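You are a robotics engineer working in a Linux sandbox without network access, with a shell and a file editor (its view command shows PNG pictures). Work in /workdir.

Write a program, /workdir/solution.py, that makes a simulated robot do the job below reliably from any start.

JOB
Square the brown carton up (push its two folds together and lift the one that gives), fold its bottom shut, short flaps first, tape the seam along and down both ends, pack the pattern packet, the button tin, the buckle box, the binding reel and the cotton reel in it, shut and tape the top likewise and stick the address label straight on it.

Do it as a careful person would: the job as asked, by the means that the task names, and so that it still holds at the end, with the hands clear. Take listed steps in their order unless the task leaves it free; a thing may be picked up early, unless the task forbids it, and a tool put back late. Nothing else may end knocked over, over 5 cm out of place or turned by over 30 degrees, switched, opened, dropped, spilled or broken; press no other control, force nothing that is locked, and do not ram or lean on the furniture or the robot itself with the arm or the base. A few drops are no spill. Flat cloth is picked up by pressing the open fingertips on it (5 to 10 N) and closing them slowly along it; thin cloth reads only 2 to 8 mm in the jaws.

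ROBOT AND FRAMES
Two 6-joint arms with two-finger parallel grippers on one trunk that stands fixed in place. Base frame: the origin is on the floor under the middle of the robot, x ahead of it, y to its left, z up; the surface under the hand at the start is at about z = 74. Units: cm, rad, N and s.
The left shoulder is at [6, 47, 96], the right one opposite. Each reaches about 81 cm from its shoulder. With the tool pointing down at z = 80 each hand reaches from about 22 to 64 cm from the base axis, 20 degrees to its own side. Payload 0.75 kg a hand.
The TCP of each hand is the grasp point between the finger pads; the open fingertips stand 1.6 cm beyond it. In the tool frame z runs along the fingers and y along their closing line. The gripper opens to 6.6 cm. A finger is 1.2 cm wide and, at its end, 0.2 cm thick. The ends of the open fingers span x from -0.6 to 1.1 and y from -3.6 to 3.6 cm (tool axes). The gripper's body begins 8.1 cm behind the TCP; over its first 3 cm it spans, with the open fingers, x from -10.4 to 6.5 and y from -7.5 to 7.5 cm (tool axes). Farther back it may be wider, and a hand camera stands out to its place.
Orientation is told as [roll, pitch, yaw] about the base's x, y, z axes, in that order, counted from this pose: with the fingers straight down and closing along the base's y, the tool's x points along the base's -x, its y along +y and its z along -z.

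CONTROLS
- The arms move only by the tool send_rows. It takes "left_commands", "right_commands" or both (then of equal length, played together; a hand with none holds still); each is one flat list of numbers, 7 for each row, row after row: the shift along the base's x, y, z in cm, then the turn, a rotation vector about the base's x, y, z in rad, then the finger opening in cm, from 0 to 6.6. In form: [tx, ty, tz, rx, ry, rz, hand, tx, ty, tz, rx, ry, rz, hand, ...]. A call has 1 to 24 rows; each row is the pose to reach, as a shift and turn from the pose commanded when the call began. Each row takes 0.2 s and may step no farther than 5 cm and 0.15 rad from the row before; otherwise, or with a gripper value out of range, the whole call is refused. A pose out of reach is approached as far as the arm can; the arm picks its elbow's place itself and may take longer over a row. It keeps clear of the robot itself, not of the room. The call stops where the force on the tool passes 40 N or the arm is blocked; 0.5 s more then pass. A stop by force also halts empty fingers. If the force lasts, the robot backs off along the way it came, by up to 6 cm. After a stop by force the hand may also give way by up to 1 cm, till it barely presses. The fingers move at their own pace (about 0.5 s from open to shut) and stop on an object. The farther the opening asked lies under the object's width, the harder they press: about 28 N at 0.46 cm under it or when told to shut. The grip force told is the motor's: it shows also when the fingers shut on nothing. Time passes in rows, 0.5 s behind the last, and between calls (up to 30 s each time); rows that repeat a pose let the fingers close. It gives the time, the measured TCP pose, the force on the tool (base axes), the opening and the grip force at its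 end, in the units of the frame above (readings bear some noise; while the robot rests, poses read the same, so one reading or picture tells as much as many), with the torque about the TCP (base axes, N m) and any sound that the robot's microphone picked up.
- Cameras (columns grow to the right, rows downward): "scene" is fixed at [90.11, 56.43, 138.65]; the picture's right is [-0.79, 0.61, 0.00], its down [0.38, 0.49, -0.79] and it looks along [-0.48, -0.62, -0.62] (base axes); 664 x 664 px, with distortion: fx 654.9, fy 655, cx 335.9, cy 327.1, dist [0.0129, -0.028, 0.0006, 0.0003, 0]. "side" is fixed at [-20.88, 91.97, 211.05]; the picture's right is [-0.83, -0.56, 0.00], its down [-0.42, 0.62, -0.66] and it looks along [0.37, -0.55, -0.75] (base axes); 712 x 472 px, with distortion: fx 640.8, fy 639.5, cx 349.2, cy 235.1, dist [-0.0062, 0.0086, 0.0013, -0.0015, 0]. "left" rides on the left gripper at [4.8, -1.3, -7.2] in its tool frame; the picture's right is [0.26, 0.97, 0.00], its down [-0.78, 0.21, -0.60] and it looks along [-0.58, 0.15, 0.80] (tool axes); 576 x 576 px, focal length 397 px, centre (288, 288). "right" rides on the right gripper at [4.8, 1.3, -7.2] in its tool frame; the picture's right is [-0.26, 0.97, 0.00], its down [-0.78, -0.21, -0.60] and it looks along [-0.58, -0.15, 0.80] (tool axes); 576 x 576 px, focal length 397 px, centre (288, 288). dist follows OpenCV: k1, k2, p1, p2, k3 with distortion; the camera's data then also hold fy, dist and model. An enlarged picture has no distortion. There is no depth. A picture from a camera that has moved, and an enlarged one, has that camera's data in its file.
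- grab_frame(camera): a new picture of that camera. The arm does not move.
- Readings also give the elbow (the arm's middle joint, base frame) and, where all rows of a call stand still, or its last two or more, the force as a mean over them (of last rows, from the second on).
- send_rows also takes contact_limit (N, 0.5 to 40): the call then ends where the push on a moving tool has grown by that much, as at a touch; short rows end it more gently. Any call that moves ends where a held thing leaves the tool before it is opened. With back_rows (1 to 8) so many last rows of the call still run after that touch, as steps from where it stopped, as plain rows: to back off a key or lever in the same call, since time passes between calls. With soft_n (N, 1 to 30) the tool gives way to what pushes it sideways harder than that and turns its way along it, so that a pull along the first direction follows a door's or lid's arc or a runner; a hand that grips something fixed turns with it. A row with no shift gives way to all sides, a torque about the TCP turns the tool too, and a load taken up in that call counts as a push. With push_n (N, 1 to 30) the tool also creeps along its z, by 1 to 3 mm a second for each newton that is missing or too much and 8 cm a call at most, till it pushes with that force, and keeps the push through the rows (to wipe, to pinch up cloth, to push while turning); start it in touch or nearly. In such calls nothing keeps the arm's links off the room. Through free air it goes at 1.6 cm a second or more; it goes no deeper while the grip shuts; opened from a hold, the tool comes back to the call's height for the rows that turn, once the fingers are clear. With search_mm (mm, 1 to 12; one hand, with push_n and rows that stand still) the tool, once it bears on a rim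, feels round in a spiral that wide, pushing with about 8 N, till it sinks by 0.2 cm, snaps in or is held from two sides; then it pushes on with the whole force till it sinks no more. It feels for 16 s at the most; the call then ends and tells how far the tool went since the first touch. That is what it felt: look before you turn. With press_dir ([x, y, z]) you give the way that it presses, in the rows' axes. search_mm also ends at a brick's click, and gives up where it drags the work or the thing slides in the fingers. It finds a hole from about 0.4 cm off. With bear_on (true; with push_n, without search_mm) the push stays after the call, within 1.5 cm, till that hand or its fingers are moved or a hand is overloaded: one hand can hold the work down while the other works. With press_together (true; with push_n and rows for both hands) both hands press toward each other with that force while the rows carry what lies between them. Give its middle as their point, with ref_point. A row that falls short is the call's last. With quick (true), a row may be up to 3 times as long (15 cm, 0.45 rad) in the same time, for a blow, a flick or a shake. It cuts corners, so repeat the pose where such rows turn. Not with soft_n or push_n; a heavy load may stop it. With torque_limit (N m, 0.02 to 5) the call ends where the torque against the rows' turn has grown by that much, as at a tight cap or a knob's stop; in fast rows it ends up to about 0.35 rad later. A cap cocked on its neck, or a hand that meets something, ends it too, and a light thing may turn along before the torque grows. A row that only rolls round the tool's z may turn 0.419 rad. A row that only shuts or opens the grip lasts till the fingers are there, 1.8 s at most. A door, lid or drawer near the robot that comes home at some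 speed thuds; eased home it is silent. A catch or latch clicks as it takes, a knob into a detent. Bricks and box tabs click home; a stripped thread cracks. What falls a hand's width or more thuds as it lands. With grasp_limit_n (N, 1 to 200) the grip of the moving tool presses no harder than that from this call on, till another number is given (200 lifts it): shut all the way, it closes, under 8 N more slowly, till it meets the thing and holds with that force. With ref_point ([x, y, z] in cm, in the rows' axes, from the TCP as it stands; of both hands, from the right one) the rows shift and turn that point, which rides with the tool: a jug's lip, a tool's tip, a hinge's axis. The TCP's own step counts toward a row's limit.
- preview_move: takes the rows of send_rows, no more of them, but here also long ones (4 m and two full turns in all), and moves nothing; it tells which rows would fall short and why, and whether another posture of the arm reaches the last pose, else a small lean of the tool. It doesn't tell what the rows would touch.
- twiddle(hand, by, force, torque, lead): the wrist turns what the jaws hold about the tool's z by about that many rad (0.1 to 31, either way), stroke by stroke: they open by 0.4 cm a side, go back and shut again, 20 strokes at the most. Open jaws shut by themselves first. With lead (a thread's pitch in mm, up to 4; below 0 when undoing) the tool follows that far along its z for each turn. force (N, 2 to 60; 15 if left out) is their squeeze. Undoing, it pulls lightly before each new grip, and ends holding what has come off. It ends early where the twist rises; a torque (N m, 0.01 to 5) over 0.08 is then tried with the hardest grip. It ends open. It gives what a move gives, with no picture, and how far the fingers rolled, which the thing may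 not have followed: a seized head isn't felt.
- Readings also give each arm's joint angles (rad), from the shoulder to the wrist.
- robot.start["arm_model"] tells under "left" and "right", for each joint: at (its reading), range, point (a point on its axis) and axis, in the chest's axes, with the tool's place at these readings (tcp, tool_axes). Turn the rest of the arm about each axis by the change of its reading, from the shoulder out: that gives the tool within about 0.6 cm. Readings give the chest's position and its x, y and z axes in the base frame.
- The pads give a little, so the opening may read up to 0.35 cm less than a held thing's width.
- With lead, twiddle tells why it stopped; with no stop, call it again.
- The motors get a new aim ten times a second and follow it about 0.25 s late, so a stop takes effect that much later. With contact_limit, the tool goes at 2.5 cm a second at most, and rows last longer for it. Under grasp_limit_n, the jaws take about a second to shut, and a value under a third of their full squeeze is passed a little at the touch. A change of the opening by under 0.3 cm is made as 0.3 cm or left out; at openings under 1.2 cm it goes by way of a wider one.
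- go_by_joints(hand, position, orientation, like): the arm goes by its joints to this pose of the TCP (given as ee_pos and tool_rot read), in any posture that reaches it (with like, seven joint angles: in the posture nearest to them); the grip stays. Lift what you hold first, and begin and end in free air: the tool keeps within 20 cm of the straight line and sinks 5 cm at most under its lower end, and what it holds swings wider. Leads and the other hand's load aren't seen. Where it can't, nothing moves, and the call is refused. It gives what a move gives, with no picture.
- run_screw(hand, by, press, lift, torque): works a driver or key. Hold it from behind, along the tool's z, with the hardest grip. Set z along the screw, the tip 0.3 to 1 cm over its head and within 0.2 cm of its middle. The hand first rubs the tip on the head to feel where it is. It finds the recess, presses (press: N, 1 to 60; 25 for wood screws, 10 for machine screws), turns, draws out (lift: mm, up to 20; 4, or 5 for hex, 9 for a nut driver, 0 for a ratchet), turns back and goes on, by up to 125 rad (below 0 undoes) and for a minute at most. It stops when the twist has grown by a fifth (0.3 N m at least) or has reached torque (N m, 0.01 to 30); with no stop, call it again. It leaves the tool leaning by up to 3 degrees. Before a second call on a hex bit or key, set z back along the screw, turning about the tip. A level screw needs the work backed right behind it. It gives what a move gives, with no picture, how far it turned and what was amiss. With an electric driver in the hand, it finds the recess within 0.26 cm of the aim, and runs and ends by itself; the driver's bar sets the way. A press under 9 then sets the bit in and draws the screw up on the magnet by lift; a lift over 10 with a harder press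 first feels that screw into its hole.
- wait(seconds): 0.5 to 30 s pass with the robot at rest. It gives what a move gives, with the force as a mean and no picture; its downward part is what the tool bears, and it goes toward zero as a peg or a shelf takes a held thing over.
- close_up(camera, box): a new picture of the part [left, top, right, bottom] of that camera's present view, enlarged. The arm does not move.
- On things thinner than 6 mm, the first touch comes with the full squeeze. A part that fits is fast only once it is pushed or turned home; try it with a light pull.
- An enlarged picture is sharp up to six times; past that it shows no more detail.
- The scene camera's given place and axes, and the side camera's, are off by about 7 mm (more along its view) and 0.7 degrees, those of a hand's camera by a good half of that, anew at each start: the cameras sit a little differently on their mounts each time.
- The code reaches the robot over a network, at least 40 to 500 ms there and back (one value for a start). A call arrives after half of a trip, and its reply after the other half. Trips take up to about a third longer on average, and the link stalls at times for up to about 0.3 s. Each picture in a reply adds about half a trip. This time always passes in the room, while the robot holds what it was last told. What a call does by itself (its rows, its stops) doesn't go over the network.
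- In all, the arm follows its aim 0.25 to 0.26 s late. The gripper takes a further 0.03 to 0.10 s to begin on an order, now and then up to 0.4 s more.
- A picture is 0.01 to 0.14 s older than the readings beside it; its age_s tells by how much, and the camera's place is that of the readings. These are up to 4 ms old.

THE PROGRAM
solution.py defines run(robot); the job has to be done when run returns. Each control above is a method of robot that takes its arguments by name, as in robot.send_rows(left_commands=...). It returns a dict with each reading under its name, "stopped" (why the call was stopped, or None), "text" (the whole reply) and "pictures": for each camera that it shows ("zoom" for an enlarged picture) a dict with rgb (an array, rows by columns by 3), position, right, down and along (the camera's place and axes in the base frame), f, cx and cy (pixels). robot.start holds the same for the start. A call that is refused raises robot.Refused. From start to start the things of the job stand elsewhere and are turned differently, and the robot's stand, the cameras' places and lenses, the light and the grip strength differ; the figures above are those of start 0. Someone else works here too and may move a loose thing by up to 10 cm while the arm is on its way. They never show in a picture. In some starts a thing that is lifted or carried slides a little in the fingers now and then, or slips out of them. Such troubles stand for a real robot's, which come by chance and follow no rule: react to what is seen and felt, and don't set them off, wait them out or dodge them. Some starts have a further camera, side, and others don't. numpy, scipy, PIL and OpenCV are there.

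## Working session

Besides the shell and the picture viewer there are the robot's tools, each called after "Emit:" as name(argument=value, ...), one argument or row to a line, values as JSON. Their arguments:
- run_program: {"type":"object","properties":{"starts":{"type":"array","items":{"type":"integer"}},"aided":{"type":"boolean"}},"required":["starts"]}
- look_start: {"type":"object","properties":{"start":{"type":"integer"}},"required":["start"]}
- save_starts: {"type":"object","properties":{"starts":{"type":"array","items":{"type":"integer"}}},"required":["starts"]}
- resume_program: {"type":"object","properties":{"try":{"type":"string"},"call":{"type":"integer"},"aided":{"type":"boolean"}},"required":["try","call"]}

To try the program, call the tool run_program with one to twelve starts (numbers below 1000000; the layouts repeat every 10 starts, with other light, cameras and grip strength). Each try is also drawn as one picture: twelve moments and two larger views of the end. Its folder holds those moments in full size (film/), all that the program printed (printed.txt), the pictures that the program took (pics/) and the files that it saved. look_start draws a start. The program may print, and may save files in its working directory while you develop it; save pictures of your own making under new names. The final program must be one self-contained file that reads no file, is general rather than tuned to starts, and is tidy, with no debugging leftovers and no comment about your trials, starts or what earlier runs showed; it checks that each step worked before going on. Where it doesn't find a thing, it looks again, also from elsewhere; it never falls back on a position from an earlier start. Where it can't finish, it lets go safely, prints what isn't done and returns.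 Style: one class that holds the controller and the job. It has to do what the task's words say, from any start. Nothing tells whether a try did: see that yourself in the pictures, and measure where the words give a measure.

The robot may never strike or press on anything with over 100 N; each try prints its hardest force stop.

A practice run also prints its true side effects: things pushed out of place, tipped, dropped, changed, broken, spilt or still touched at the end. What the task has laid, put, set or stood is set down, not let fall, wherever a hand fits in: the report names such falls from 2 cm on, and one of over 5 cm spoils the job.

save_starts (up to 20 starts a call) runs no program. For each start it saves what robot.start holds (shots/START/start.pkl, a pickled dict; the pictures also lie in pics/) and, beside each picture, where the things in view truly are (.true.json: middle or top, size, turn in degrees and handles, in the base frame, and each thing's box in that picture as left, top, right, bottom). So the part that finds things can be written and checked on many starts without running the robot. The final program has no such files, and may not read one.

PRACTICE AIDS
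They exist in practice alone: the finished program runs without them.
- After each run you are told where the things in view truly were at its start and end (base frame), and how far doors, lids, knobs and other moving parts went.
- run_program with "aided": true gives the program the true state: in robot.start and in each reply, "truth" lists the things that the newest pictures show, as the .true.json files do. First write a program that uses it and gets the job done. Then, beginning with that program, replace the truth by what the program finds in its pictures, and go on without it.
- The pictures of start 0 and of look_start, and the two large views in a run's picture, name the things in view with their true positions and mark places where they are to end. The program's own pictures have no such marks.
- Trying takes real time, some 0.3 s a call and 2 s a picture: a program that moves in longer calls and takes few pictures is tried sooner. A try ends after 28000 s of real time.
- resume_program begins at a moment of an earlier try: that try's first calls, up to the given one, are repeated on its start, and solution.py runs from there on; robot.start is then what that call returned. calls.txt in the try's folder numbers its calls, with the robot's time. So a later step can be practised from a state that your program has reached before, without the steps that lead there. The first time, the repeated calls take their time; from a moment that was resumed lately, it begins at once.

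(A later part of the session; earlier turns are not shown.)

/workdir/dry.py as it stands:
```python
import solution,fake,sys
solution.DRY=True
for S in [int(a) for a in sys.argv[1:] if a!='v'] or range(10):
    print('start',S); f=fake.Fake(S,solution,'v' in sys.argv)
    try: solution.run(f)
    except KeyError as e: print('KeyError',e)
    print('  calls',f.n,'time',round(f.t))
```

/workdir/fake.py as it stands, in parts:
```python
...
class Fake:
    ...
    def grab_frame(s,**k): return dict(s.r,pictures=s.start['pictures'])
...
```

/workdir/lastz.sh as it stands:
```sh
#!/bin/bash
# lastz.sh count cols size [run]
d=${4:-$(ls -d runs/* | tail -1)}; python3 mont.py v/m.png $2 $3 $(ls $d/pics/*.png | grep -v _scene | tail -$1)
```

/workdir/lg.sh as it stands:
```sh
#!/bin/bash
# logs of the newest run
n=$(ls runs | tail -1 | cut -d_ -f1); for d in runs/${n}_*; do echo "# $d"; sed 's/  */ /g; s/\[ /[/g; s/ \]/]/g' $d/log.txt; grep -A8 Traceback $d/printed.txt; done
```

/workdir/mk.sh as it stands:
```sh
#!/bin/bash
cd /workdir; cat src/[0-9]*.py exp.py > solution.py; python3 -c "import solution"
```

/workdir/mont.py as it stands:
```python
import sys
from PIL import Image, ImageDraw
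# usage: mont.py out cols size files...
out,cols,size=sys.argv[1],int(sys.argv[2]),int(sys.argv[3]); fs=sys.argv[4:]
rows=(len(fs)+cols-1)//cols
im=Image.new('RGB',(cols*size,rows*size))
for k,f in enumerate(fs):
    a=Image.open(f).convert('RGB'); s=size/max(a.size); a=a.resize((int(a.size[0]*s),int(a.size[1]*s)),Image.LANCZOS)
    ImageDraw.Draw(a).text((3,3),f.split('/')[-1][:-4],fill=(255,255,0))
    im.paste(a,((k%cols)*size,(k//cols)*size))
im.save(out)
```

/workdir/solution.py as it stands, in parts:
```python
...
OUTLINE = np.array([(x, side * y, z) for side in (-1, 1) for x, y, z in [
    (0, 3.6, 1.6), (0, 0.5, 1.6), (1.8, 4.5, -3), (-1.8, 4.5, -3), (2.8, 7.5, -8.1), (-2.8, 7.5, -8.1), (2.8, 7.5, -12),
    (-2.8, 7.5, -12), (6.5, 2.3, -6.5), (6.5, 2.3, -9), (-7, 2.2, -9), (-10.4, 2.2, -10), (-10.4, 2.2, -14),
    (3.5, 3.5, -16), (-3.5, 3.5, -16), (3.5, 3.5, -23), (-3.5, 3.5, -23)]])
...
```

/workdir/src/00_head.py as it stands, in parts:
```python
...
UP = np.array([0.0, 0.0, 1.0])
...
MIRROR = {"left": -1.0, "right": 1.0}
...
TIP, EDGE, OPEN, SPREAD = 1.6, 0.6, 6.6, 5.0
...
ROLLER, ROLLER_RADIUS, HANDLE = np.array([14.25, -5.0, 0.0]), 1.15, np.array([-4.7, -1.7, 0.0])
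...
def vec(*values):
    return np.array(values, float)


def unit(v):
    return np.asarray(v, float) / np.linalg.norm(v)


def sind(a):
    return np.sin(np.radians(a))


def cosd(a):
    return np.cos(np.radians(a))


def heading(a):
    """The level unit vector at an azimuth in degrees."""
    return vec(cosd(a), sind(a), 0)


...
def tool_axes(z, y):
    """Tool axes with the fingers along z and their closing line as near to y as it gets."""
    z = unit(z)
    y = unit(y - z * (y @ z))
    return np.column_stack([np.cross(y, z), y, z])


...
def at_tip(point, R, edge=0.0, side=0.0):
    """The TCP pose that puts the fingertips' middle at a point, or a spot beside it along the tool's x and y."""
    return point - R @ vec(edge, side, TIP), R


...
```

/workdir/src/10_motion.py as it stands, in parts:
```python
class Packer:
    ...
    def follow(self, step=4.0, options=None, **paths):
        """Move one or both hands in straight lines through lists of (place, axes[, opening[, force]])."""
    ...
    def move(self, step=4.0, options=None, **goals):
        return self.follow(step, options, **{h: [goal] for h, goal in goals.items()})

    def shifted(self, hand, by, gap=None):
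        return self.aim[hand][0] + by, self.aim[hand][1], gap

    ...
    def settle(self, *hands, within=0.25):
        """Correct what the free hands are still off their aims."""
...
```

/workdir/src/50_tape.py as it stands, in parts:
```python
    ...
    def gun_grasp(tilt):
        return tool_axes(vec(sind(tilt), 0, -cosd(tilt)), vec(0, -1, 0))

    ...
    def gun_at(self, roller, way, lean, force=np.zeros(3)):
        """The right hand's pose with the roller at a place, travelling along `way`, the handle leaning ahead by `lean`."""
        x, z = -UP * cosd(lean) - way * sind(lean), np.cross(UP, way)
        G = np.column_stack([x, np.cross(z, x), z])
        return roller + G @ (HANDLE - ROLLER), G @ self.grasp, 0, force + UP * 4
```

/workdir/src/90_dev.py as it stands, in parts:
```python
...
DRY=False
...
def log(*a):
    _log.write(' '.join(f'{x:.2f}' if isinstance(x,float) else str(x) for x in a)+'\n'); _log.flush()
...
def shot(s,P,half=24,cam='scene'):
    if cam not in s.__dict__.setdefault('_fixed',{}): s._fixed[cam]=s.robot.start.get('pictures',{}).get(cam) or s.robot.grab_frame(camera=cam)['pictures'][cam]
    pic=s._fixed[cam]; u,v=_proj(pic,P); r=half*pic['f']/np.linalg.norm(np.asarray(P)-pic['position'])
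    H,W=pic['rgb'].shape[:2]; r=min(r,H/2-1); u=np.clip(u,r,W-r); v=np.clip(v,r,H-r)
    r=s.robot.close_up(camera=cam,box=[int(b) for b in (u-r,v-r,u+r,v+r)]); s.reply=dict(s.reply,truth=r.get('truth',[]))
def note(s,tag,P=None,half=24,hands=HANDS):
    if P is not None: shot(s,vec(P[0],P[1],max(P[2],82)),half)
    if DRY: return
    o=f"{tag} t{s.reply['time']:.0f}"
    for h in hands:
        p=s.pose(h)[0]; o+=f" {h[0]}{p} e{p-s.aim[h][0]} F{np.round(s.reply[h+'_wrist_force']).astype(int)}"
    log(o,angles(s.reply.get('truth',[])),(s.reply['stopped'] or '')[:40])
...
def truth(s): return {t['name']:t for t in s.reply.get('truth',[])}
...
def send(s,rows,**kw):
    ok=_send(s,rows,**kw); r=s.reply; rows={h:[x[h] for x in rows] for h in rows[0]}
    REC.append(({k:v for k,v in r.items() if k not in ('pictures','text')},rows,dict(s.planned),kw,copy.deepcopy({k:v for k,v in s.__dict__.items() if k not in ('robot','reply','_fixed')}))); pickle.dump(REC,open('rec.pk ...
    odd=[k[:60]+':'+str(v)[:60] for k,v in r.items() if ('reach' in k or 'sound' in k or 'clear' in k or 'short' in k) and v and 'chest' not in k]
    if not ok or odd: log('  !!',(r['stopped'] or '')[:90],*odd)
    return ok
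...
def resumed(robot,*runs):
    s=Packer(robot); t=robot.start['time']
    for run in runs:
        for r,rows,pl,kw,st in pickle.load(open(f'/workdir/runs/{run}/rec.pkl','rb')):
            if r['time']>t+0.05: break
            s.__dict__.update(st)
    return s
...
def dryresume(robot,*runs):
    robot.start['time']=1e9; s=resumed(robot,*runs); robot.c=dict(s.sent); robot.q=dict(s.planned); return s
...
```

View /workdir/v/m.png

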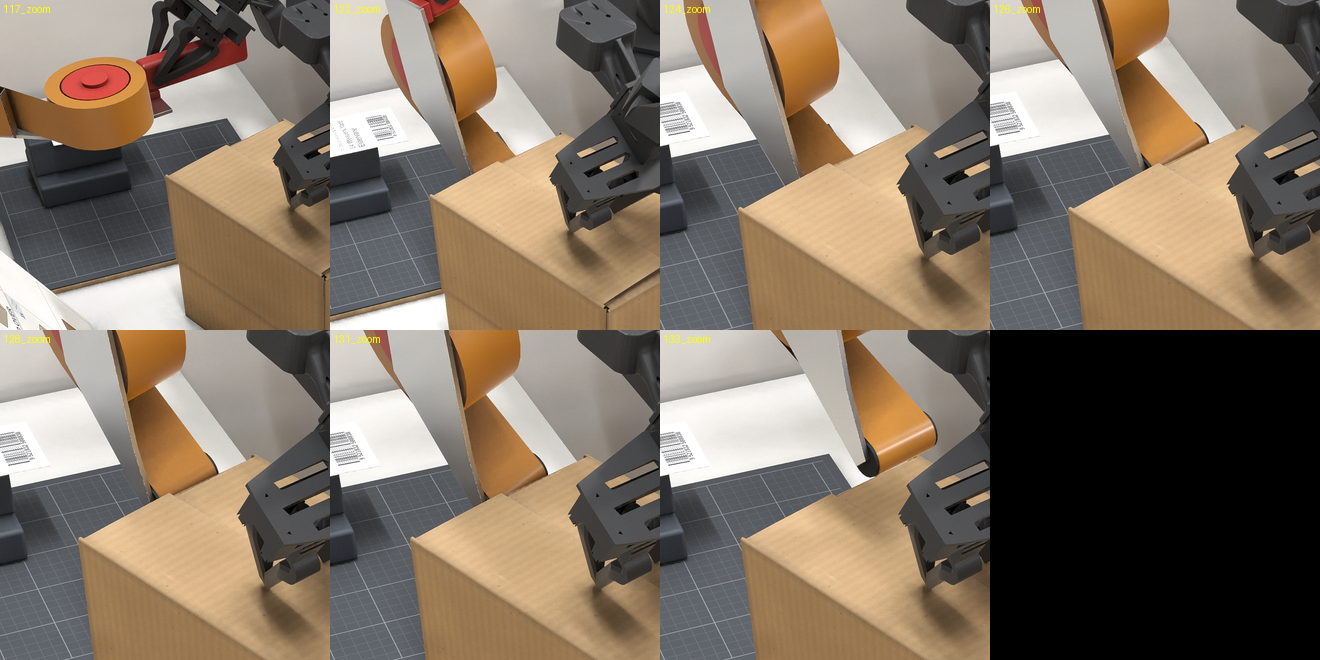

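```bash
cd /workdir && tail -2 runs/038_start15/calls.txt; cat > exp.py <<'E'
def run(robot):
    runs=('032_start15','035_start15','038_start15')
    s=resumed(robot,*runs) if not DRY else dryresume(robot,*runs)
    HANDLE[0]=-5.6; s.grasp=s.gun_grasp(47.5)
    c=vec(38.4,-2.6,91.95); t=heading(111)
    e=c-t*11.35
    g=lambda a,z,f=0*UP,lean=0: s.gun_at(e+t*a+UP*z,t,lean,f)
    def gl(): log('   gun',[(x['centre'],x['yaw'],x['tilt'],x['handles']) for n,x in truth(s).items() if 'gun' in n],[n for n in truth(s) if 'tape' in n],s.reply['right_finger_gap'],[l for l in s.reply['text'].split('\n') if 'ound' in l or 'hear' in l])
    def n(tag): s.note(tag,e+UP*2,10,('right',)); gl()
    s.follow(right=[g(-4,4,lean=-15),g(-3,-4.5,lean=-35)]); s.settle('right'); n('pre')
    s.follow(0.7,right=[g(-1.15,-4.5,lean=-35),g(-1.15,-4.5,t*8,-35)]); n('wall')
    s.follow(0.7,right=[g(-1.15,-0.5,t*8,-35)]); n('up')
    s.follow(0.5,right=[g(-1.15*cosd(a),1.15*sind(a),t*cosd(a)*6,-35+a/4) for a in (0,30,60,90)]+[g(1.5,1.15,-UP*4,-10),g(3,1.15,-UP*12,-5)]); n('top')
    s.follow(0.7,right=[g(8,1.15,-UP*12)]); n('seam')
    s.follow(0.7,right=[g(8,1.15),g(7,5)]); n('lift')
E
./mk.sh && python3 dry.py 15
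```

```text
106 153.4 s send_rows
107 153.5 s close_up
start 15
  calls 8 time 20
```

Emit:
resume_program(
  try="038_start15",
  call=107,
  aided=true,
)

```text
start 15: the program ran to its end; ended at 174 s after 15 calls; force stops 0; side effects: tape gun is still touched; kit carton front bottom is still touched; picture: runs/039_start15/film.png
truly, at the start (base frame, cm): brown carton middle [37.2, 15.5, 74.2], turned -90.0 degrees; pattern packet middle [43.7, 44.4, 75.9], turned 98.0 degrees; brown carton inside top [32.7, 15.5, 81.8], turned -90.0 degrees; button tin middle [53.2, 40.4, 76.1], turned 94.0 degrees; buckle box middle [52.6, 49.4, 76.0], turned 86.0 degrees; binding reel middle [61.7, 41.0, 76.0], turned 94.0 degrees; cotton reel middle [61.2, 50.0, 77.4], turned 94.0 degrees; address label middle [51.3, -39.7, 82.4], turned -91.0 degrees; brown carton back wall middle [37.1, 0.5, 75.1], turned to 178.0 degrees (shut 90.0, open 0.0); brown carton back bottom flap middle [28.2, 0.5, 75.1], turned to 0.0 degrees (shut 90.0, open 0.0); brown carton back top flap middle [46.0, 0.4, 75.1], turned to 0.0 degrees (shut 90.0, open 0.0); brown carton front bottom flap middle [28.3, 15.5, 74.2], turned to 0.0 degrees (shut 90.0, open 0.0); brown carton left wall middle [37.2, 19.0, 74.8], turned to 2.0 degrees (shut 90.0, open 0.0); brown carton front top flap middle [46.1, 15.4, 74.2], turned to 0.0 degrees (shut 90.0, open 0.0); brown carton left bottom flap middle [28.7, 19.0, 74.8], turned to 0.0 degrees (shut 90.0, open 0.0); brown carton left top flap middle [45.7, 18.9, 74.8], turned to 0.0 degrees (shut 90.0, open 0.0)
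truly, at the end (base frame, cm): brown carton middle [31.2, -5.4, 86.6], turned -69.0 degrees; pattern packet middle [43.7, 44.4, 75.9], turned 98.0 degrees; brown carton inside top [38.4, -2.6, 91.1], turned -69.0 degrees; button tin middle [53.2, 40.4, 76.1], turned 94.0 degrees; buckle box middle [52.6, 49.4, 76.0], turned 86.0 degrees; binding reel middle [61.7, 41.0, 76.0], turned 94.0 degrees; cotton reel middle [61.2, 50.0, 77.4], turned 94.0 degrees; address label middle [51.3, -39.7, 82.4], turned -91.0 degrees; brown carton back bottom flap middle [42.1, -1.5, 91.7], turned to 90.0 degrees (shut 90.0, open 0.0); brown carton front bottom flap middle [34.8, -4.0, 91.7], turned to 90.3 degrees (shut 90.0, open 0.0); brown carton left bottom flap middle [35.7, 4.1, 91.3], turned to 90.0 degrees (shut 90.0, open 0.0); red tape gun middle [42.0, -11.4, 110.8], turned 67.0 degrees; brown carton right bottom flap middle [41.1, -9.6, 91.3], turned to 90.0 degrees (shut 90.0, open 0.0); brown carton back wall middle [45.7, -0.2, 86.6], turned to 91.4 degrees (shut 90.0, open 0.0); brown carton left wall middle [34.4, 7.7, 86.6], turned to 88.6 degrees (shut 90.0, open 0.0); brown carton right wall middle [42.5, -13.2, 86.6], turned to 88.6 degrees (shut 90.0, open 0.0)
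truly, parts that move: brown carton back wall turns from 90 (shut) to 0 (open) degrees: 178 at the start, 91.3 to 178 on the way, 91.4 at the end; brown carton back bottom flap turns from 90 (shut) to 0 (open) degrees: 0 at the start, 0 to 90 on the way, 90 at the end; brown carton back top flap turns from 90 (shut) to 0 (open) degrees: 0 at the start, 0 to 1.2 on the way, 1.2 at the end; brown carton front bottom flap turns from 90 (shut) to 0 (open) degrees: 0 at the start, 0 to 90.3 on the way, 90.3 at the end; brown carton left wall turns from 90 (shut) to 0 (open) degrees: 2 at the start, 2 to 88.7 on the way, 88.6 at the end; brown carton front top flap turns from 90 (shut) to 0 (open) degrees: 0 at the start, 0 to 0 on the way, 0 at the end; brown carton left bottom flap turns from 90 (shut) to 0 (open) degrees: 0 at the start, 0 to 90 on the way, 90 at the end; brown carton left top flap turns from 90 (shut) to 0 (open) degrees: 0 at the start, 0 to 0 on the way, 0 at the end
```

```bash
cd /workdir; ./lg.sh | cut -c1-260; ./lastz.sh 6 3 440
```

```text
# runs/039_start15
pre t157 r[48.5 -29.4 101.5] e[-0.1 -0.3 -0.3] F[-3 0 -3] th=89 B[f90 b89 l90 r90] T[] C=[31.2, -5.4, 86.6] y-69 t90 
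 gun [([48.4, -27.8, 96.6], 101.0, 94, [[49.0, -32.2, 105.0]])] ['red tape gun'] 2.18 []
wall t158 r[47.7 -27.2 102.1] e[-0.2 0.3 0.3] F[10 -5 -4] th=89 B[f90 b89 l90 r90] T[] C=[31.2, -5.4, 86.6] y-69 t90 
 gun [([47.7, -25.8, 97.1], 100.0, 95, [[48.2, -29.7, 105.7]])] ['red tape gun'] 2.18 []
up t160 r[47.5 -26.4 106.5] e[-0.4 1. 0.7] F[2 -5 -8] th=89 B[f90 b89 l90 r90] T[] C=[31.2, -5.4, 86.6] y-69 t90 
 gun [([47.5, -25.1, 101.5], 100.0, 95, [[47.9, -28.9, 110.2]])] ['red tape gun'] 2.18 []
top t169 r[43.6 -15.2 112.] e[0.5 -0.1 -0.5] F[-2 -6 4] th=89 B[f90 b90 l90 r90] T[] C=[31.2, -5.4, 86.6] y-69 t90 
 gun [([44.0, -16.5, 106.2], 93.0, 92, [[43.5, -16.4, 115.7]])] ['red tape gun'] 2.18 ['heard: rip']
seam t172 r[41.3 -8.9 112.7] e[0.5 -0.1 -0.3] F[-2 -8 5] th=89 B[f90 b90 l90 r90] T[] C=[31.2, -5.4, 86.6] y-69 t90 
 gun [([41.8, -10.8, 106.9], 70.0, 93, [[41.0, -9.8, 116.3]])] ['red tape gun'] 2.18 ['heard: rip, rip']
lift t174 r[41.5 -9.5 116.5] e[0.3 0.3 -0.3] F[-4 -6 -11] th=89 B[f90 b90 l90 r90] T[] C=[31.2, -5.4, 86.6] y-69 t90 
 gun [([42.0, -11.3, 110.7], 67.0, 93, [[41.2, -10.3, 120.1]])] ['red tape gun'] 2.18 []
```

View /workdir/v/m.png

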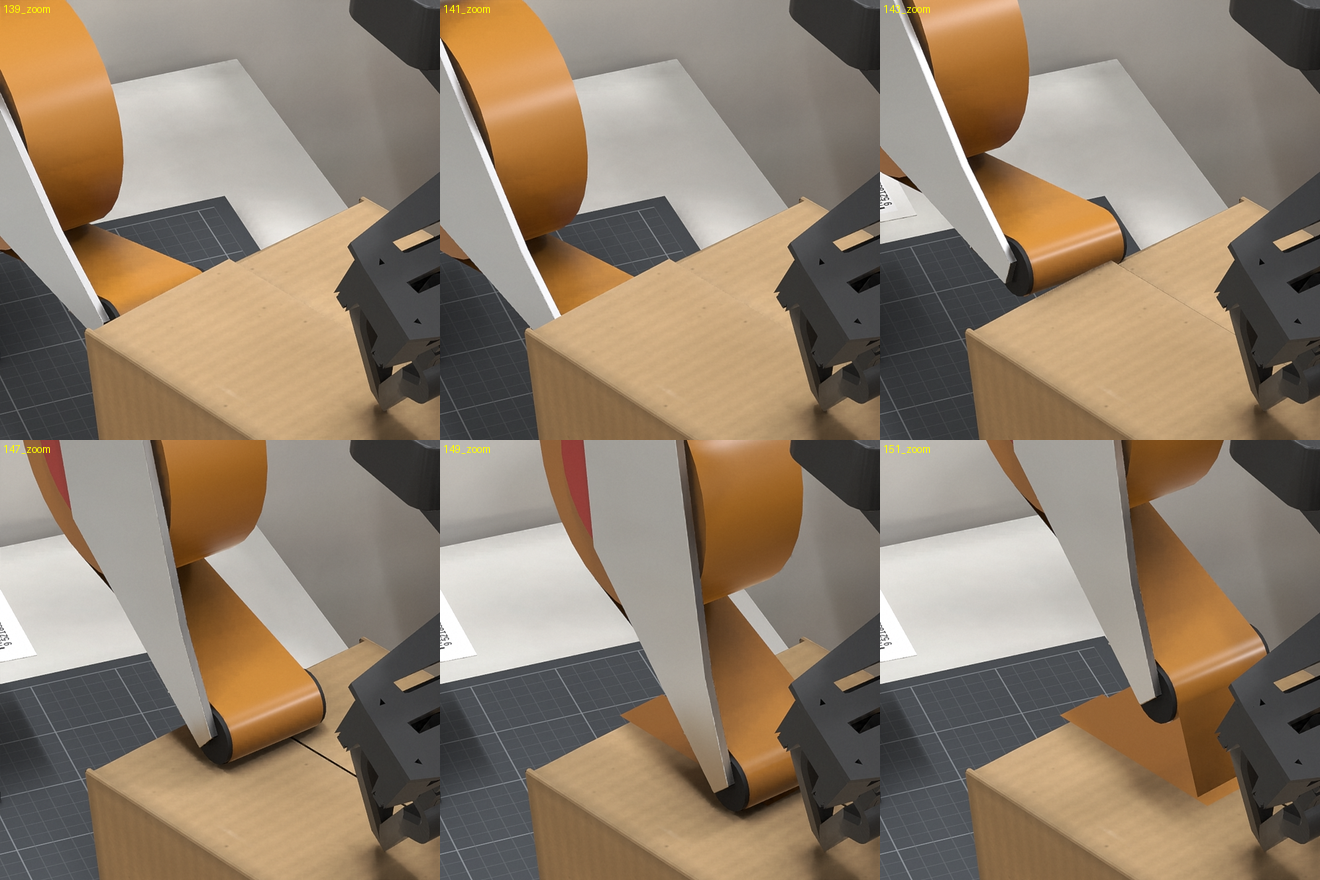

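```bash
cd /workdir
tail -8 runs/039_start15/calls.txt; cat >> src/90_dev.py <<'E'
def heard(s): return [l for l in s.reply['text'].split('\n') if 'hear' in l]
E
sed -i "s/if ('reach' in k or 'sound' in k/if ('reach' in k or 'heard' in k/" src/90_dev.py
cat > exp.py <<'E'
def run(robot):
    runs=('032_start15','035_start15','038_start15','039_start15')
    s=resumed(robot,*runs) if not DRY else dryresume(robot,*runs)
    HANDLE[0]=-5.6; s.grasp=s.gun_grasp(50)
    c=vec(38.4,-2.6,91.95); t=heading(111); n_=np.cross(t,UP)
    e=c+t*11.35
    g=lambda a,z,f=0*UP,lean=0: s.gun_at(e+t*a+UP*z,t,lean,f)
    def gl(): log('   gun',[(x['centre'],x['yaw'],x['tilt'],x['handles']) for n,x in truth(s).items() if 'gun' in n],s.reply['right_finger_gap'])
    def n(tag,half=11): s.note(tag,e+UP*0,half); gl()
    R=tool_axes(-UP-n_*0.42-t*0.35,t)
    R=R if R[:,0]@n_<0 else R@np.diag([-1,-1,1])
    spot=c+n_*6-t*0
    s.follow(left=[s.shifted('left',UP*3,0),at_tip(spot+UP*3,R)]); s.note('free',c,16)
    s.follow(1.5,left=[(*at_tip(spot+UP*0.3,R),0,-UP*12)])
    s.follow(0.8,right=[g(-14,1.15,-UP*10),g(-8,1.15,-UP*10,-10)]); n('mid')
    s.follow(0.8,right=[g(-1,1.15,-UP*10,-20),g(0,1.15,-UP*2,-20)]); n('end')
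    s.follow(0.8,right=[g(6,1.15,lean=-20)]); n('over')
    for a,r in ((15,6.2),(30,6.5),(45,7),(60,7.5)):
        s.follow(0.8,right=[g(r*cosd(a)+1.15*sind(a),1.15*cosd(a)-r*sind(a),lean=-20)]); n(f'a{a}')
    s.follow(0.8,right=[g(8,3,lean=-25)]); n('away')
E
./mk.sh && python3 dry.py 15 v
```

```text
115 160.5 s close_up
116 166.0 s send_rows
117 168.8 s send_rows
118 168.9 s close_up
119 171.6 s send_rows
120 171.7 s close_up
121 173.8 s send_rows
122 173.9 s close_up
start 15
  call 1 run:595  l: w60.4 room0.24 q4 0.69 jump0.14 q=[0.72, 0.98, 0.34, 0.5, 1.66, 1.24]
  call 2 run:596  l: w60.0 room0.27 q4 1.54 jump0.14 q=[0.72, 0.95, 0.57, 0.47, 1.54, 1.17]
  call 3 run:597  r: w53.1 room1.03 q4 1.01 jump0.03 q=[0.99, 0.18, 1.3, -0.31, 1.01, 0.77]
  call 4 run:598  r: w51.9 room1.01 q4 0.86 jump0.03 q=[1.03, 0.21, 1.28, -0.25, 0.87, 0.88]
  call 5 run:599  r: w55.2 room0.86 q4 0.88 jump0.03 q=[1.13, 0.36, 1.05, -0.32, 0.97, 0.98]
  call 6 run:601  r: w54.6 room0.86 q4 0.91 jump0.05 q=[1.14, 0.36, 1.13, -0.34, 0.91, 1.01]
  call 7 run:601  r: w53.8 room0.88 q4 0.85 jump0.02 q=[1.13, 0.32, 1.2, -0.35, 0.85, 1.03]
  call 8 run:601  r: w52.8 room0.91 q4 0.79 jump0.03 q=[1.12, 0.31, 1.27, -0.37, 0.79, 1.05]
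  call 9 run:601  r: w51.6 room0.92 q4 0.72 jump0.03 q=[1.11, 0.29, 1.36, -0.38, 0.72, 1.07]
  call 10 run:602  r: w55.0 room0.88 q4 0.74 jump0.05 q=[1.12, 0.34, 1.07, -0.26, 0.91, 0.98]
  calls 10 time 22
```

```bash
cd /workdir && sed -i 's/R=tool_axes(-UP-n_\*0.42-t\*0.35,t)/R=tool_axes(-UP-n_*0.5-t*0.8,t)/; s/spot=c+n_\*6-t\*0/spot=c+n_*6+t*2/' exp.py && ./mk.sh && python3 dry.py 15 v | head -3; python3 - <<'E'
import sys; sys.path.insert(0,'/workdir')
from solution import *
t=heading(111); n_=np.cross(t,UP)
R=tool_axes(-UP-n_*0.5-t*0.8,t); R=R if R[:,0]@n_<0 else R@np.diag([-1,-1,1])
P=(OUTLINE-vec(0,0,1.6))@R.T
print(np.round(np.c_[P@t+2,P@n_+6,P[:,2]],1))
E
```

```text
start 15
  call 1 run:595  l: w53.2 room0.65 q4 0.69 jump0.10 q=[0.65, 0.57, 1.22, 0.78, 1.08, 0.9]
  call 2 run:596  l: w52.4 room0.57 q4 1.03 jump0.05 q=[0.65, 0.65, 1.29, 0.79, 1.03, 0.83]
[[-0.9  6.9  1.9]
 [ 1.6  6.1  0.3]
 [ 1.   7.2  6.5]
 [ 1.  10.5  4.9]
 [ 1.5  9.  12.2]
 [ 1.5 14.   9.7]
 [ 3.8 10.4 15. ]
 [ 3.8 15.4 12.5]
 [ 4.8  3.7 10. ]
 [ 6.3  4.6 11.8]
 [ 6.4 16.7  5.7]
 [ 7.  20.1  4.9]
 [ 9.3 21.5  7.8]
 [ 9.4 10.2 16.2]
 [ 9.4 16.4 13.1]
 [13.5 12.7 21.3]
 [13.5 19.  18.2]
 [ 4.9  5.1 -1.9]
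 [ 2.4  5.9 -0.3]
 [ 8.3  4.9  1.8]
 [ 8.3  8.1  0.2]
 [13.7  5.1  4.4]
 [13.7 10.1  1.9]
 [16.   6.5  7.2]
 [16.  11.5  4.7]
 [ 8.6  2.5  7.6]
 [10.   3.4  9.4]
 [10.  15.5  3.4]
 [10.5 18.9  2.6]
 [12.9 20.4  5.6]
 [15.1  8.4 12.5]
 [15.1 14.6  9.4]
 [19.2 10.9 17.6]
 [19.2 17.2 14.5]]
```

```bash
cd /workdir && sed -i 's/R=tool_axes(-UP-n_\*0.5-t\*0.8,t)/R=tool_axes(-UP-n_*0.72-t*0.75,t)/' exp.py && ./mk.sh && python3 dry.py 15
```

```text
start 15
  calls 10 time 22
```

Emit:
resume_program(
  try="039_start15",
  call=120,
  aided=true,
)

```text
start 15: the program ran to its end; ended at 193 s after 20 calls; force stops 0; side effects: tape gun is still touched; kit carton back bottom is still touched; picture: runs/040_start15/film.png
truly, at the start (base frame, cm): brown carton middle [37.2, 15.5, 74.2], turned -90.0 degrees; pattern packet middle [43.7, 44.4, 75.9], turned 98.0 degrees; brown carton inside top [32.7, 15.5, 81.8], turned -90.0 degrees; button tin middle [53.2, 40.4, 76.1], turned 94.0 degrees; buckle box middle [52.6, 49.4, 76.0], turned 86.0 degrees; binding reel middle [61.7, 41.0, 76.0], turned 94.0 degrees; cotton reel middle [61.2, 50.0, 77.4], turned 94.0 degrees; address label middle [51.3, -39.7, 82.4], turned -91.0 degrees; brown carton back wall middle [37.1, 0.5, 75.1], turned to 178.0 degrees (shut 90.0, open 0.0); brown carton back bottom flap middle [28.2, 0.5, 75.1], turned to 0.0 degrees (shut 90.0, open 0.0); brown carton back top flap middle [46.0, 0.4, 75.1], turned to 0.0 degrees (shut 90.0, open 0.0); brown carton front bottom flap middle [28.3, 15.5, 74.2], turned to 0.0 degrees (shut 90.0, open 0.0); brown carton left wall middle [37.2, 19.0, 74.8], turned to 2.0 degrees (shut 90.0, open 0.0); brown carton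 front top flap middle [46.1, 15.4, 74.2], turned to 0.0 degrees (shut 90.0, open 0.0); brown carton left bottom flap middle [28.7, 19.0, 74.8], turned to 0.0 degrees (shut 90.0, open 0.0); brown carton left top flap middle [45.7, 18.9, 74.8], turned to 0.0 degrees (shut 90.0, open 0.0)
truly, at the end (base frame, cm): brown carton middle [32.3, -5.0, 86.6], turned -69.0 degrees; pattern packet middle [43.7, 44.4, 75.9], turned 98.0 degrees; brown carton inside top [39.5, -2.2, 91.1], turned -69.0 degrees; button tin middle [53.2, 40.4, 76.1], turned 94.0 degrees; buckle box middle [52.6, 49.4, 76.0], turned 86.0 degrees; binding reel middle [61.7, 41.0, 76.0], turned 94.0 degrees; cotton reel middle [61.2, 50.0, 77.4], turned 94.0 degrees; address label middle [51.3, -39.7, 82.4], turned -91.0 degrees; brown carton back bottom flap middle [43.2, -1.2, 91.6], turned to 90.3 degrees (shut 90.0, open 0.0); brown carton left bottom flap middle [36.8, 4.4, 91.3], turned to 90.0 degrees (shut 90.0, open 0.0); brown carton back wall middle [46.8, 0.2, 86.6], turned to 91.4 degrees (shut 90.0, open 0.0); red tape gun middle [35.2, 5.3, 106.0], turned 113.0 degrees; brown carton front bottom flap middle [35.9, -3.6, 91.7], turned to 90.2 degrees (shut 90.0, open 0.0); brown carton left wall middle [35.5, 8.0, 86.6], turned to 88.6 degrees (shut 90.0, open 0.0); brown carton right bottom flap middle [42.3, -9.3, 91.3], turned to 90.0 degrees (shut 90.0, open 0.0); brown carton back top flap middle [46.2, 0.0, 77.7], turned to 7.9 degrees (shut 90.0, open 0.0)
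truly, parts that move: brown carton back wall turns from 90 (shut) to 0 (open) degrees: 178 at the start, 91.3 to 178 on the way, 91.4 at the end; brown carton back bottom flap turns from 90 (shut) to 0 (open) degrees: 0 at the start, 0 to 90.3 on the way, 90.3 at the end; brown carton back top flap turns from 90 (shut) to 0 (open) degrees: 0 at the start, 0 to 7.9 on the way, 7.9 at the end; brown carton front bottom flap turns from 90 (shut) to 0 (open) degrees: 0 at the start, 0 to 90.3 on the way, 90.2 at the end; brown carton left wall turns from 90 (shut) to 0 (open) degrees: 2 at the start, 2 to 88.7 on the way, 88.6 at the end; brown carton front top flap turns from 90 (shut) to 0 (open) degrees: 0 at the start, 0 to 0 on the way, 0 at the end; brown carton left bottom flap turns from 90 (shut) to 0 (open) degrees: 0 at the start, 0 to 90 on the way, 90 at the end; brown carton left top flap turns from 90 (shut) to 0 (open) degrees: 0 at the start, 0 to 0 on the way, 0 at the end
```

```bash
cd /workdir; ./lg.sh | cut -c1-200; ./lastz.sh 9 3 440
```

```text
# runs/040_start15
free t176 l[43.6 2.5 96.] e[-0.1 0. -0.] F[0 -1 3] r[41.3 -8.8 112.6] e[0.5 -0. -0.3] F[-1 -4 6] th=89 B[f90 b90 l90 r90] T[] C=[32.0, -5.1, 86.6] y-69 t90 
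 !! heard:rip
mid t180 l[43.9 2.8 93.9] e[0.2 0.3 0.5] F[-3 7 25] r[40. -5.6 111.4] e[0.4 0.1 -0.6] F[5 5 7] th=89 B[f90 b90 l90 r90] T[b8] C=[32.2, -5.0, 86.6] y-69 t90 
 gun [([39.9, -6.6, 105.6], 114.0, 89, [[40.2, -7.0, 115.1]])] 2.18
 !! heard:rip
end t182 l[43.9 2.8 93.9] e[0.2 0.3 0.6] F[-3 7 24] r[38. -1.2 110.3] e[0.2 0.1 -0.3] F[-4 -9 -9] th=89 B[f90 b90 l90 r90] T[b8] C=[32.2, -5.0, 86.6] y-69 t90 
 gun [([37.7, -1.3, 104.5], 112.0, 89, [[38.6, -3.1, 113.8]])] 2.18
over t184 l[43.9 2.8 93.9] e[0.2 0.3 0.6] F[-4 7 25] r[35.9 4.5 110.9] e[0.2 0.1 0.3] F[-4 -13 -10] th=89 B[f90 b90 l90 r90] T[b8] C=[32.3, -5.0, 86.6] y-69 t90 
 gun [([35.6, 4.3, 105.0], 111.0, 89, [[36.4, 2.5, 114.3]])] 2.18
a15 t186 l[44. 2.8 93.9] e[0.2 0.3 0.5] F[-3 6 24] r[35.9 4.6 108.7] e[0.2 0. -0.3] F[2 3 -1] th=89 B[f90 b90 l90 r90] T[b8] C=[32.3, -5.0, 86.6] y-69 t90 
 gun [([35.6, 4.5, 102.8], 112.0, 89, [[36.4, 2.6, 112.1]])] 2.18
a30 t187 l[44. 2.8 93.9] e[0.2 0.3 0.5] F[-3 7 25] r[35.7 4.6 107.5] e[0.1 0. 0.3] F[6 13 -1] th=89 B[f90 b90 l90 r90] T[b8] C=[32.3, -5.0, 86.6] y-69 t90 
 gun [([35.5, 4.4, 101.7], 111.0, 89, [[36.3, 2.5, 110.9]])] 2.18
a45 t188 l[44. 2.8 93.9] e[0.2 0.3 0.5] F[-3 6 25] r[35.8 4.2 107.1] e[-0. 0. 1.7] F[4 10 4] th=89 B[f90 b90 l90 r90] T[b8] C=[32.3, -5.0, 86.6] y-69 t90 
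 gun [([35.7, 4.2, 101.2], 107.0, 91, [[36.3, 2.0, 110.4]])] 2.18
a60 t190 l[44. 2.8 93.9] e[0.3 0.3 0.6] F[-4 6 25] r[35.9 3.6 106.9] e[-0.3 0.4 3.3] F[3 9 7] th=89 B[f90 b90 l90 r90] T[b8] C=[32.3, -5.0, 86.6] y-69 t90 
 gun [([35.8, 3.8, 101.1], 106.0, 91, [[36.5, 1.3, 110.2]])] 2.18
 !! heard:snap
away t193 l[44. 2.8 93.9] e[0.3 0.3 0.6] F[-3 6 24] r[35.7 5. 111.8] e[0.1 0.1 0.2] F[-6 -11 -9] th=89 B[f90 b90 l90 r90] T[b8] C=[32.3, -5.0, 86.6] y-69 t90 
 gun [([35.2, 5.3, 106.0], 113.0, 88, [[36.4, 2.7, 115.1]])] 2.18
```

View /workdir/v/m.png

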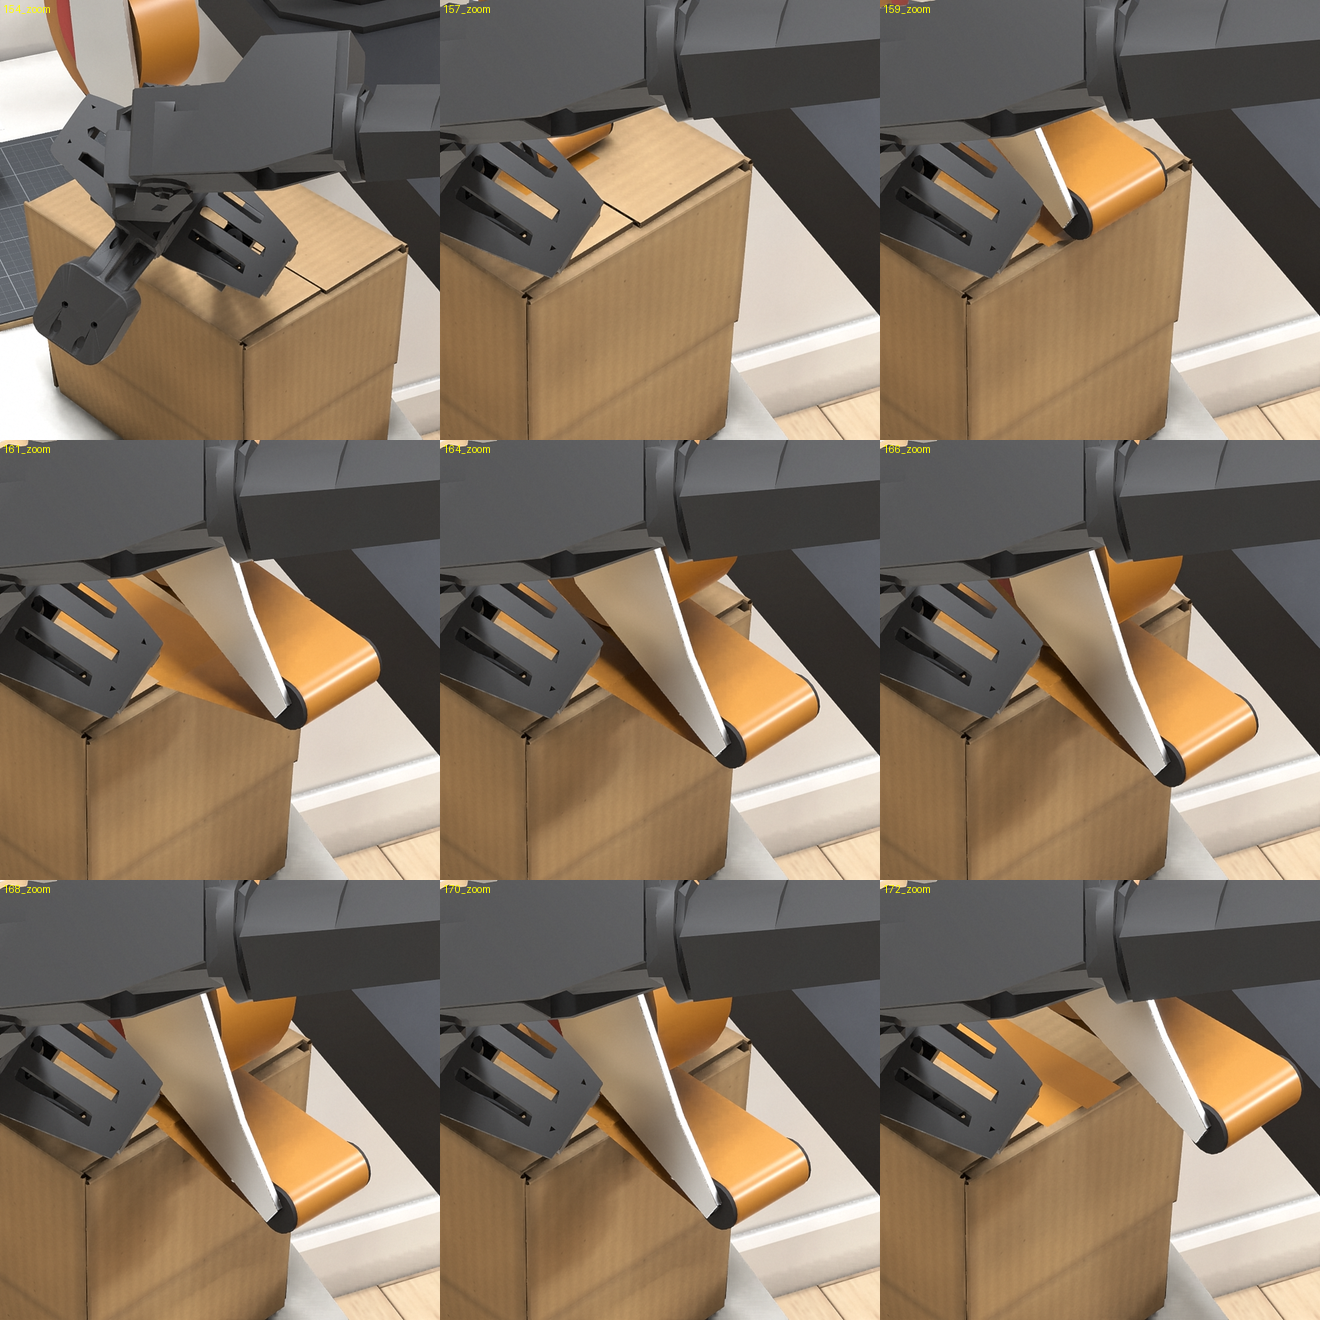

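```bash
cd /workdir && tail -2 runs/040_start15/calls.txt; cat >> src/90_dev.py <<'E'
def camera_pose(hand,target,frm,up=UP):
    """TCP pose that puts the hand camera at frm looking at target"""
    m=MIRROR[hand]; C=np.column_stack([vec(-0.26*m,0.97,0),vec(-0.78,-0.21*m,-0.6),vec(-0.58,-0.15*m,0.8)]); U,_,V=np.linalg.svd(C); C=U@V
    a=unit(target-frm); r=unit(np.cross(up,a)); W=np.column_stack([r,np.cross(a,r),a]); R=W@C.T
    return frm-R@vec(4.8,1.3*m,-7.2),R
E
cat > exp.py <<'E'
def run(robot):
    runs=('032_start15','035_start15','038_start15','039_start15','040_start15')
    s=resumed(robot,*runs) if not DRY else dryresume(robot,*runs)
    HANDLE[0]=-5.6; s.grasp=s.gun_grasp(50)
    c=vec(39.5,-2.2,91.95); t=heading(111); n_=np.cross(t,UP)
    s.follow(left=[s.shifted('left',UP*5+t*5),s.shifted('left',UP*5+t*22-n_*3,OPEN)])
    s.follow(right=[s.gun_at(c+t*19+UP*6,t,-25),s.gun_at(c-t*22+UP*6,t,-25)])
    s.note('free',c,15); shot(s,c+t*10,7); shot(s,c-t*10,7); shot(s,c,15,'side')
    s.move(left=camera_pose('left',c+t*8,c+t*30+UP*10+n_*5)); robot.grab_frame(camera='left')
    s.move(left=camera_pose('left',c+t*3,c+t*16+UP*20)); robot.grab_frame(camera='left')
E
./mk.sh && python3 dry.py 15 v
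```

```text
139 192.9 s send_rows
140 193.0 s close_up
start 15
  call 1 run:593  l: w53.7 room0.54 q4 1.24 jump0.17 q=[0.34, 0.04, 1.97, 0.85, 1.29, 0.57]
  call 2 run:594  r: w57.1 room0.83 q4 0.85 jump0.23 q=[0.08, -0.01, 1.45, 0.6, 1.08, -0.25]
  call 3 run:596  l: w40.9 room0.90 q4 0.90 jump0.13 q=[0.58, -0.08, 2.0, 0.49, 0.9, -1.37]
  call 4 run:597  l: w57.3 room0.39 q4 1.01 jump0.33 q=[0.93, 0.51, 0.86, -0.02, 1.81, -0.54]
  calls 4 time 12
```

Emit:
resume_program(
  try="040_start15",
  call=140,
  aided=true,
)

```text
start 15: the program ran to its end; ended at 206 s after 12 calls; force stops 0; side effects: tape gun is still touched; picture: runs/041_start15/film.png
truly, at the start (base frame, cm): brown carton middle [37.2, 15.5, 74.2], turned -90.0 degrees; pattern packet middle [43.7, 44.4, 75.9], turned 98.0 degrees; brown carton inside top [32.7, 15.5, 81.8], turned -90.0 degrees; button tin middle [53.2, 40.4, 76.1], turned 94.0 degrees; buckle box middle [52.6, 49.4, 76.0], turned 86.0 degrees; binding reel middle [61.7, 41.0, 76.0], turned 94.0 degrees; cotton reel middle [61.2, 50.0, 77.4], turned 94.0 degrees; address label middle [51.3, -39.7, 82.4], turned -91.0 degrees; brown carton back wall middle [37.1, 0.5, 75.1], turned to 178.0 degrees (shut 90.0, open 0.0); brown carton back bottom flap middle [28.2, 0.5, 75.1], turned to 0.0 degrees (shut 90.0, open 0.0); brown carton back top flap middle [46.0, 0.4, 75.1], turned to 0.0 degrees (shut 90.0, open 0.0); brown carton front bottom flap middle [28.3, 15.5, 74.2], turned to 0.0 degrees (shut 90.0, open 0.0); brown carton left wall middle [37.2, 19.0, 74.8], turned to 2.0 degrees (shut 90.0, open 0.0); brown carton front top flap middle [46.1, 15.4, 74.2], turned to 0.0 degrees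 (shut 90.0, open 0.0); brown carton left bottom flap middle [28.7, 19.0, 74.8], turned to 0.0 degrees (shut 90.0, open 0.0); brown carton left top flap middle [45.7, 18.9, 74.8], turned to 0.0 degrees (shut 90.0, open 0.0)
truly, at the end (base frame, cm): brown carton middle [30.9, -3.5, 86.6], turned -68.0 degrees; pattern packet middle [43.7, 44.4, 75.9], turned 98.0 degrees; brown carton inside top [38.1, -0.7, 91.1], turned -68.0 degrees; button tin middle [53.2, 40.4, 76.1], turned 94.0 degrees; buckle box middle [52.6, 49.4, 76.0], turned 86.0 degrees; binding reel middle [61.7, 41.0, 76.0], turned 94.0 degrees; cotton reel middle [61.2, 50.0, 77.4], turned 94.0 degrees; address label middle [51.3, -39.7, 82.4], turned -91.0 degrees; red tape gun middle [51.3, -32.8, 109.5], turned 110.0 degrees; brown carton left bottom flap middle [35.4, 6.0, 91.3], turned to 90.0 degrees (shut 90.0, open 0.0); brown carton back bottom flap middle [41.8, 0.4, 91.7], turned to 90.3 degrees (shut 90.0, open 0.0); brown carton front bottom flap middle [34.5, -2.1, 91.7], turned to 90.2 degrees (shut 90.0, open 0.0); brown carton left wall middle [34.1, 9.6, 86.6], turned to 88.6 degrees (shut 90.0, open 0.0); brown carton right bottom flap middle [40.9, -7.6, 91.3], turned to 90.0 degrees (shut 90.0, open 0.0); brown carton back wall middle [45.4, 1.8, 86.6], turned to 91.4 degrees (shut 90.0, open 0.0); brown carton left top flap middle [34.1, 9.6, 78.2], turned to 0.0 degrees (shut 90.0, open 0.0)
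truly, parts that move: brown carton back wall turns from 90 (shut) to 0 (open) degrees: 178 at the start, 91.4 to 178 on the way, 91.4 at the end; brown carton back bottom flap turns from 90 (shut) to 0 (open) degrees: 0 at the start, 0 to 90.3 on the way, 90.3 at the end; brown carton back top flap turns from 90 (shut) to 0 (open) degrees: 0 at the start, 0 to 7.9 on the way, 1.4 at the end; brown carton front bottom flap turns from 90 (shut) to 0 (open) degrees: 0 at the start, 0 to 90.3 on the way, 90.2 at the end; brown carton left wall turns from 90 (shut) to 0 (open) degrees: 2 at the start, 2 to 88.6 on the way, 88.6 at the end; brown carton front top flap turns from 90 (shut) to 0 (open) degrees: 0 at the start, 0 to 0 on the way, 0 at the end; brown carton left bottom flap turns from 90 (shut) to 0 (open) degrees: 0 at the start, 0 to 90 on the way, 90 at the end; brown carton left top flap turns from 90 (shut) to 0 (open) degrees: 0 at the start, 0 to 0 on the way, 0 at the end
```

```bash
cd /workdir; ./lg.sh | cut -c1-200; ./lastz.sh 6 3 440
```

```text
# runs/041_start15
free t198 l[33. 22. 98.3] e[-0.1 0. -0.] F[6 -2 -1] r[51.8 -33.7 114.7] e[0.3 -0.3 0.1] F[-9 0 -9] th=89 B[f90 b90 l90] T[b1 l0] C=[30.9, -3.5, 86.6] y-68 t90 
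```

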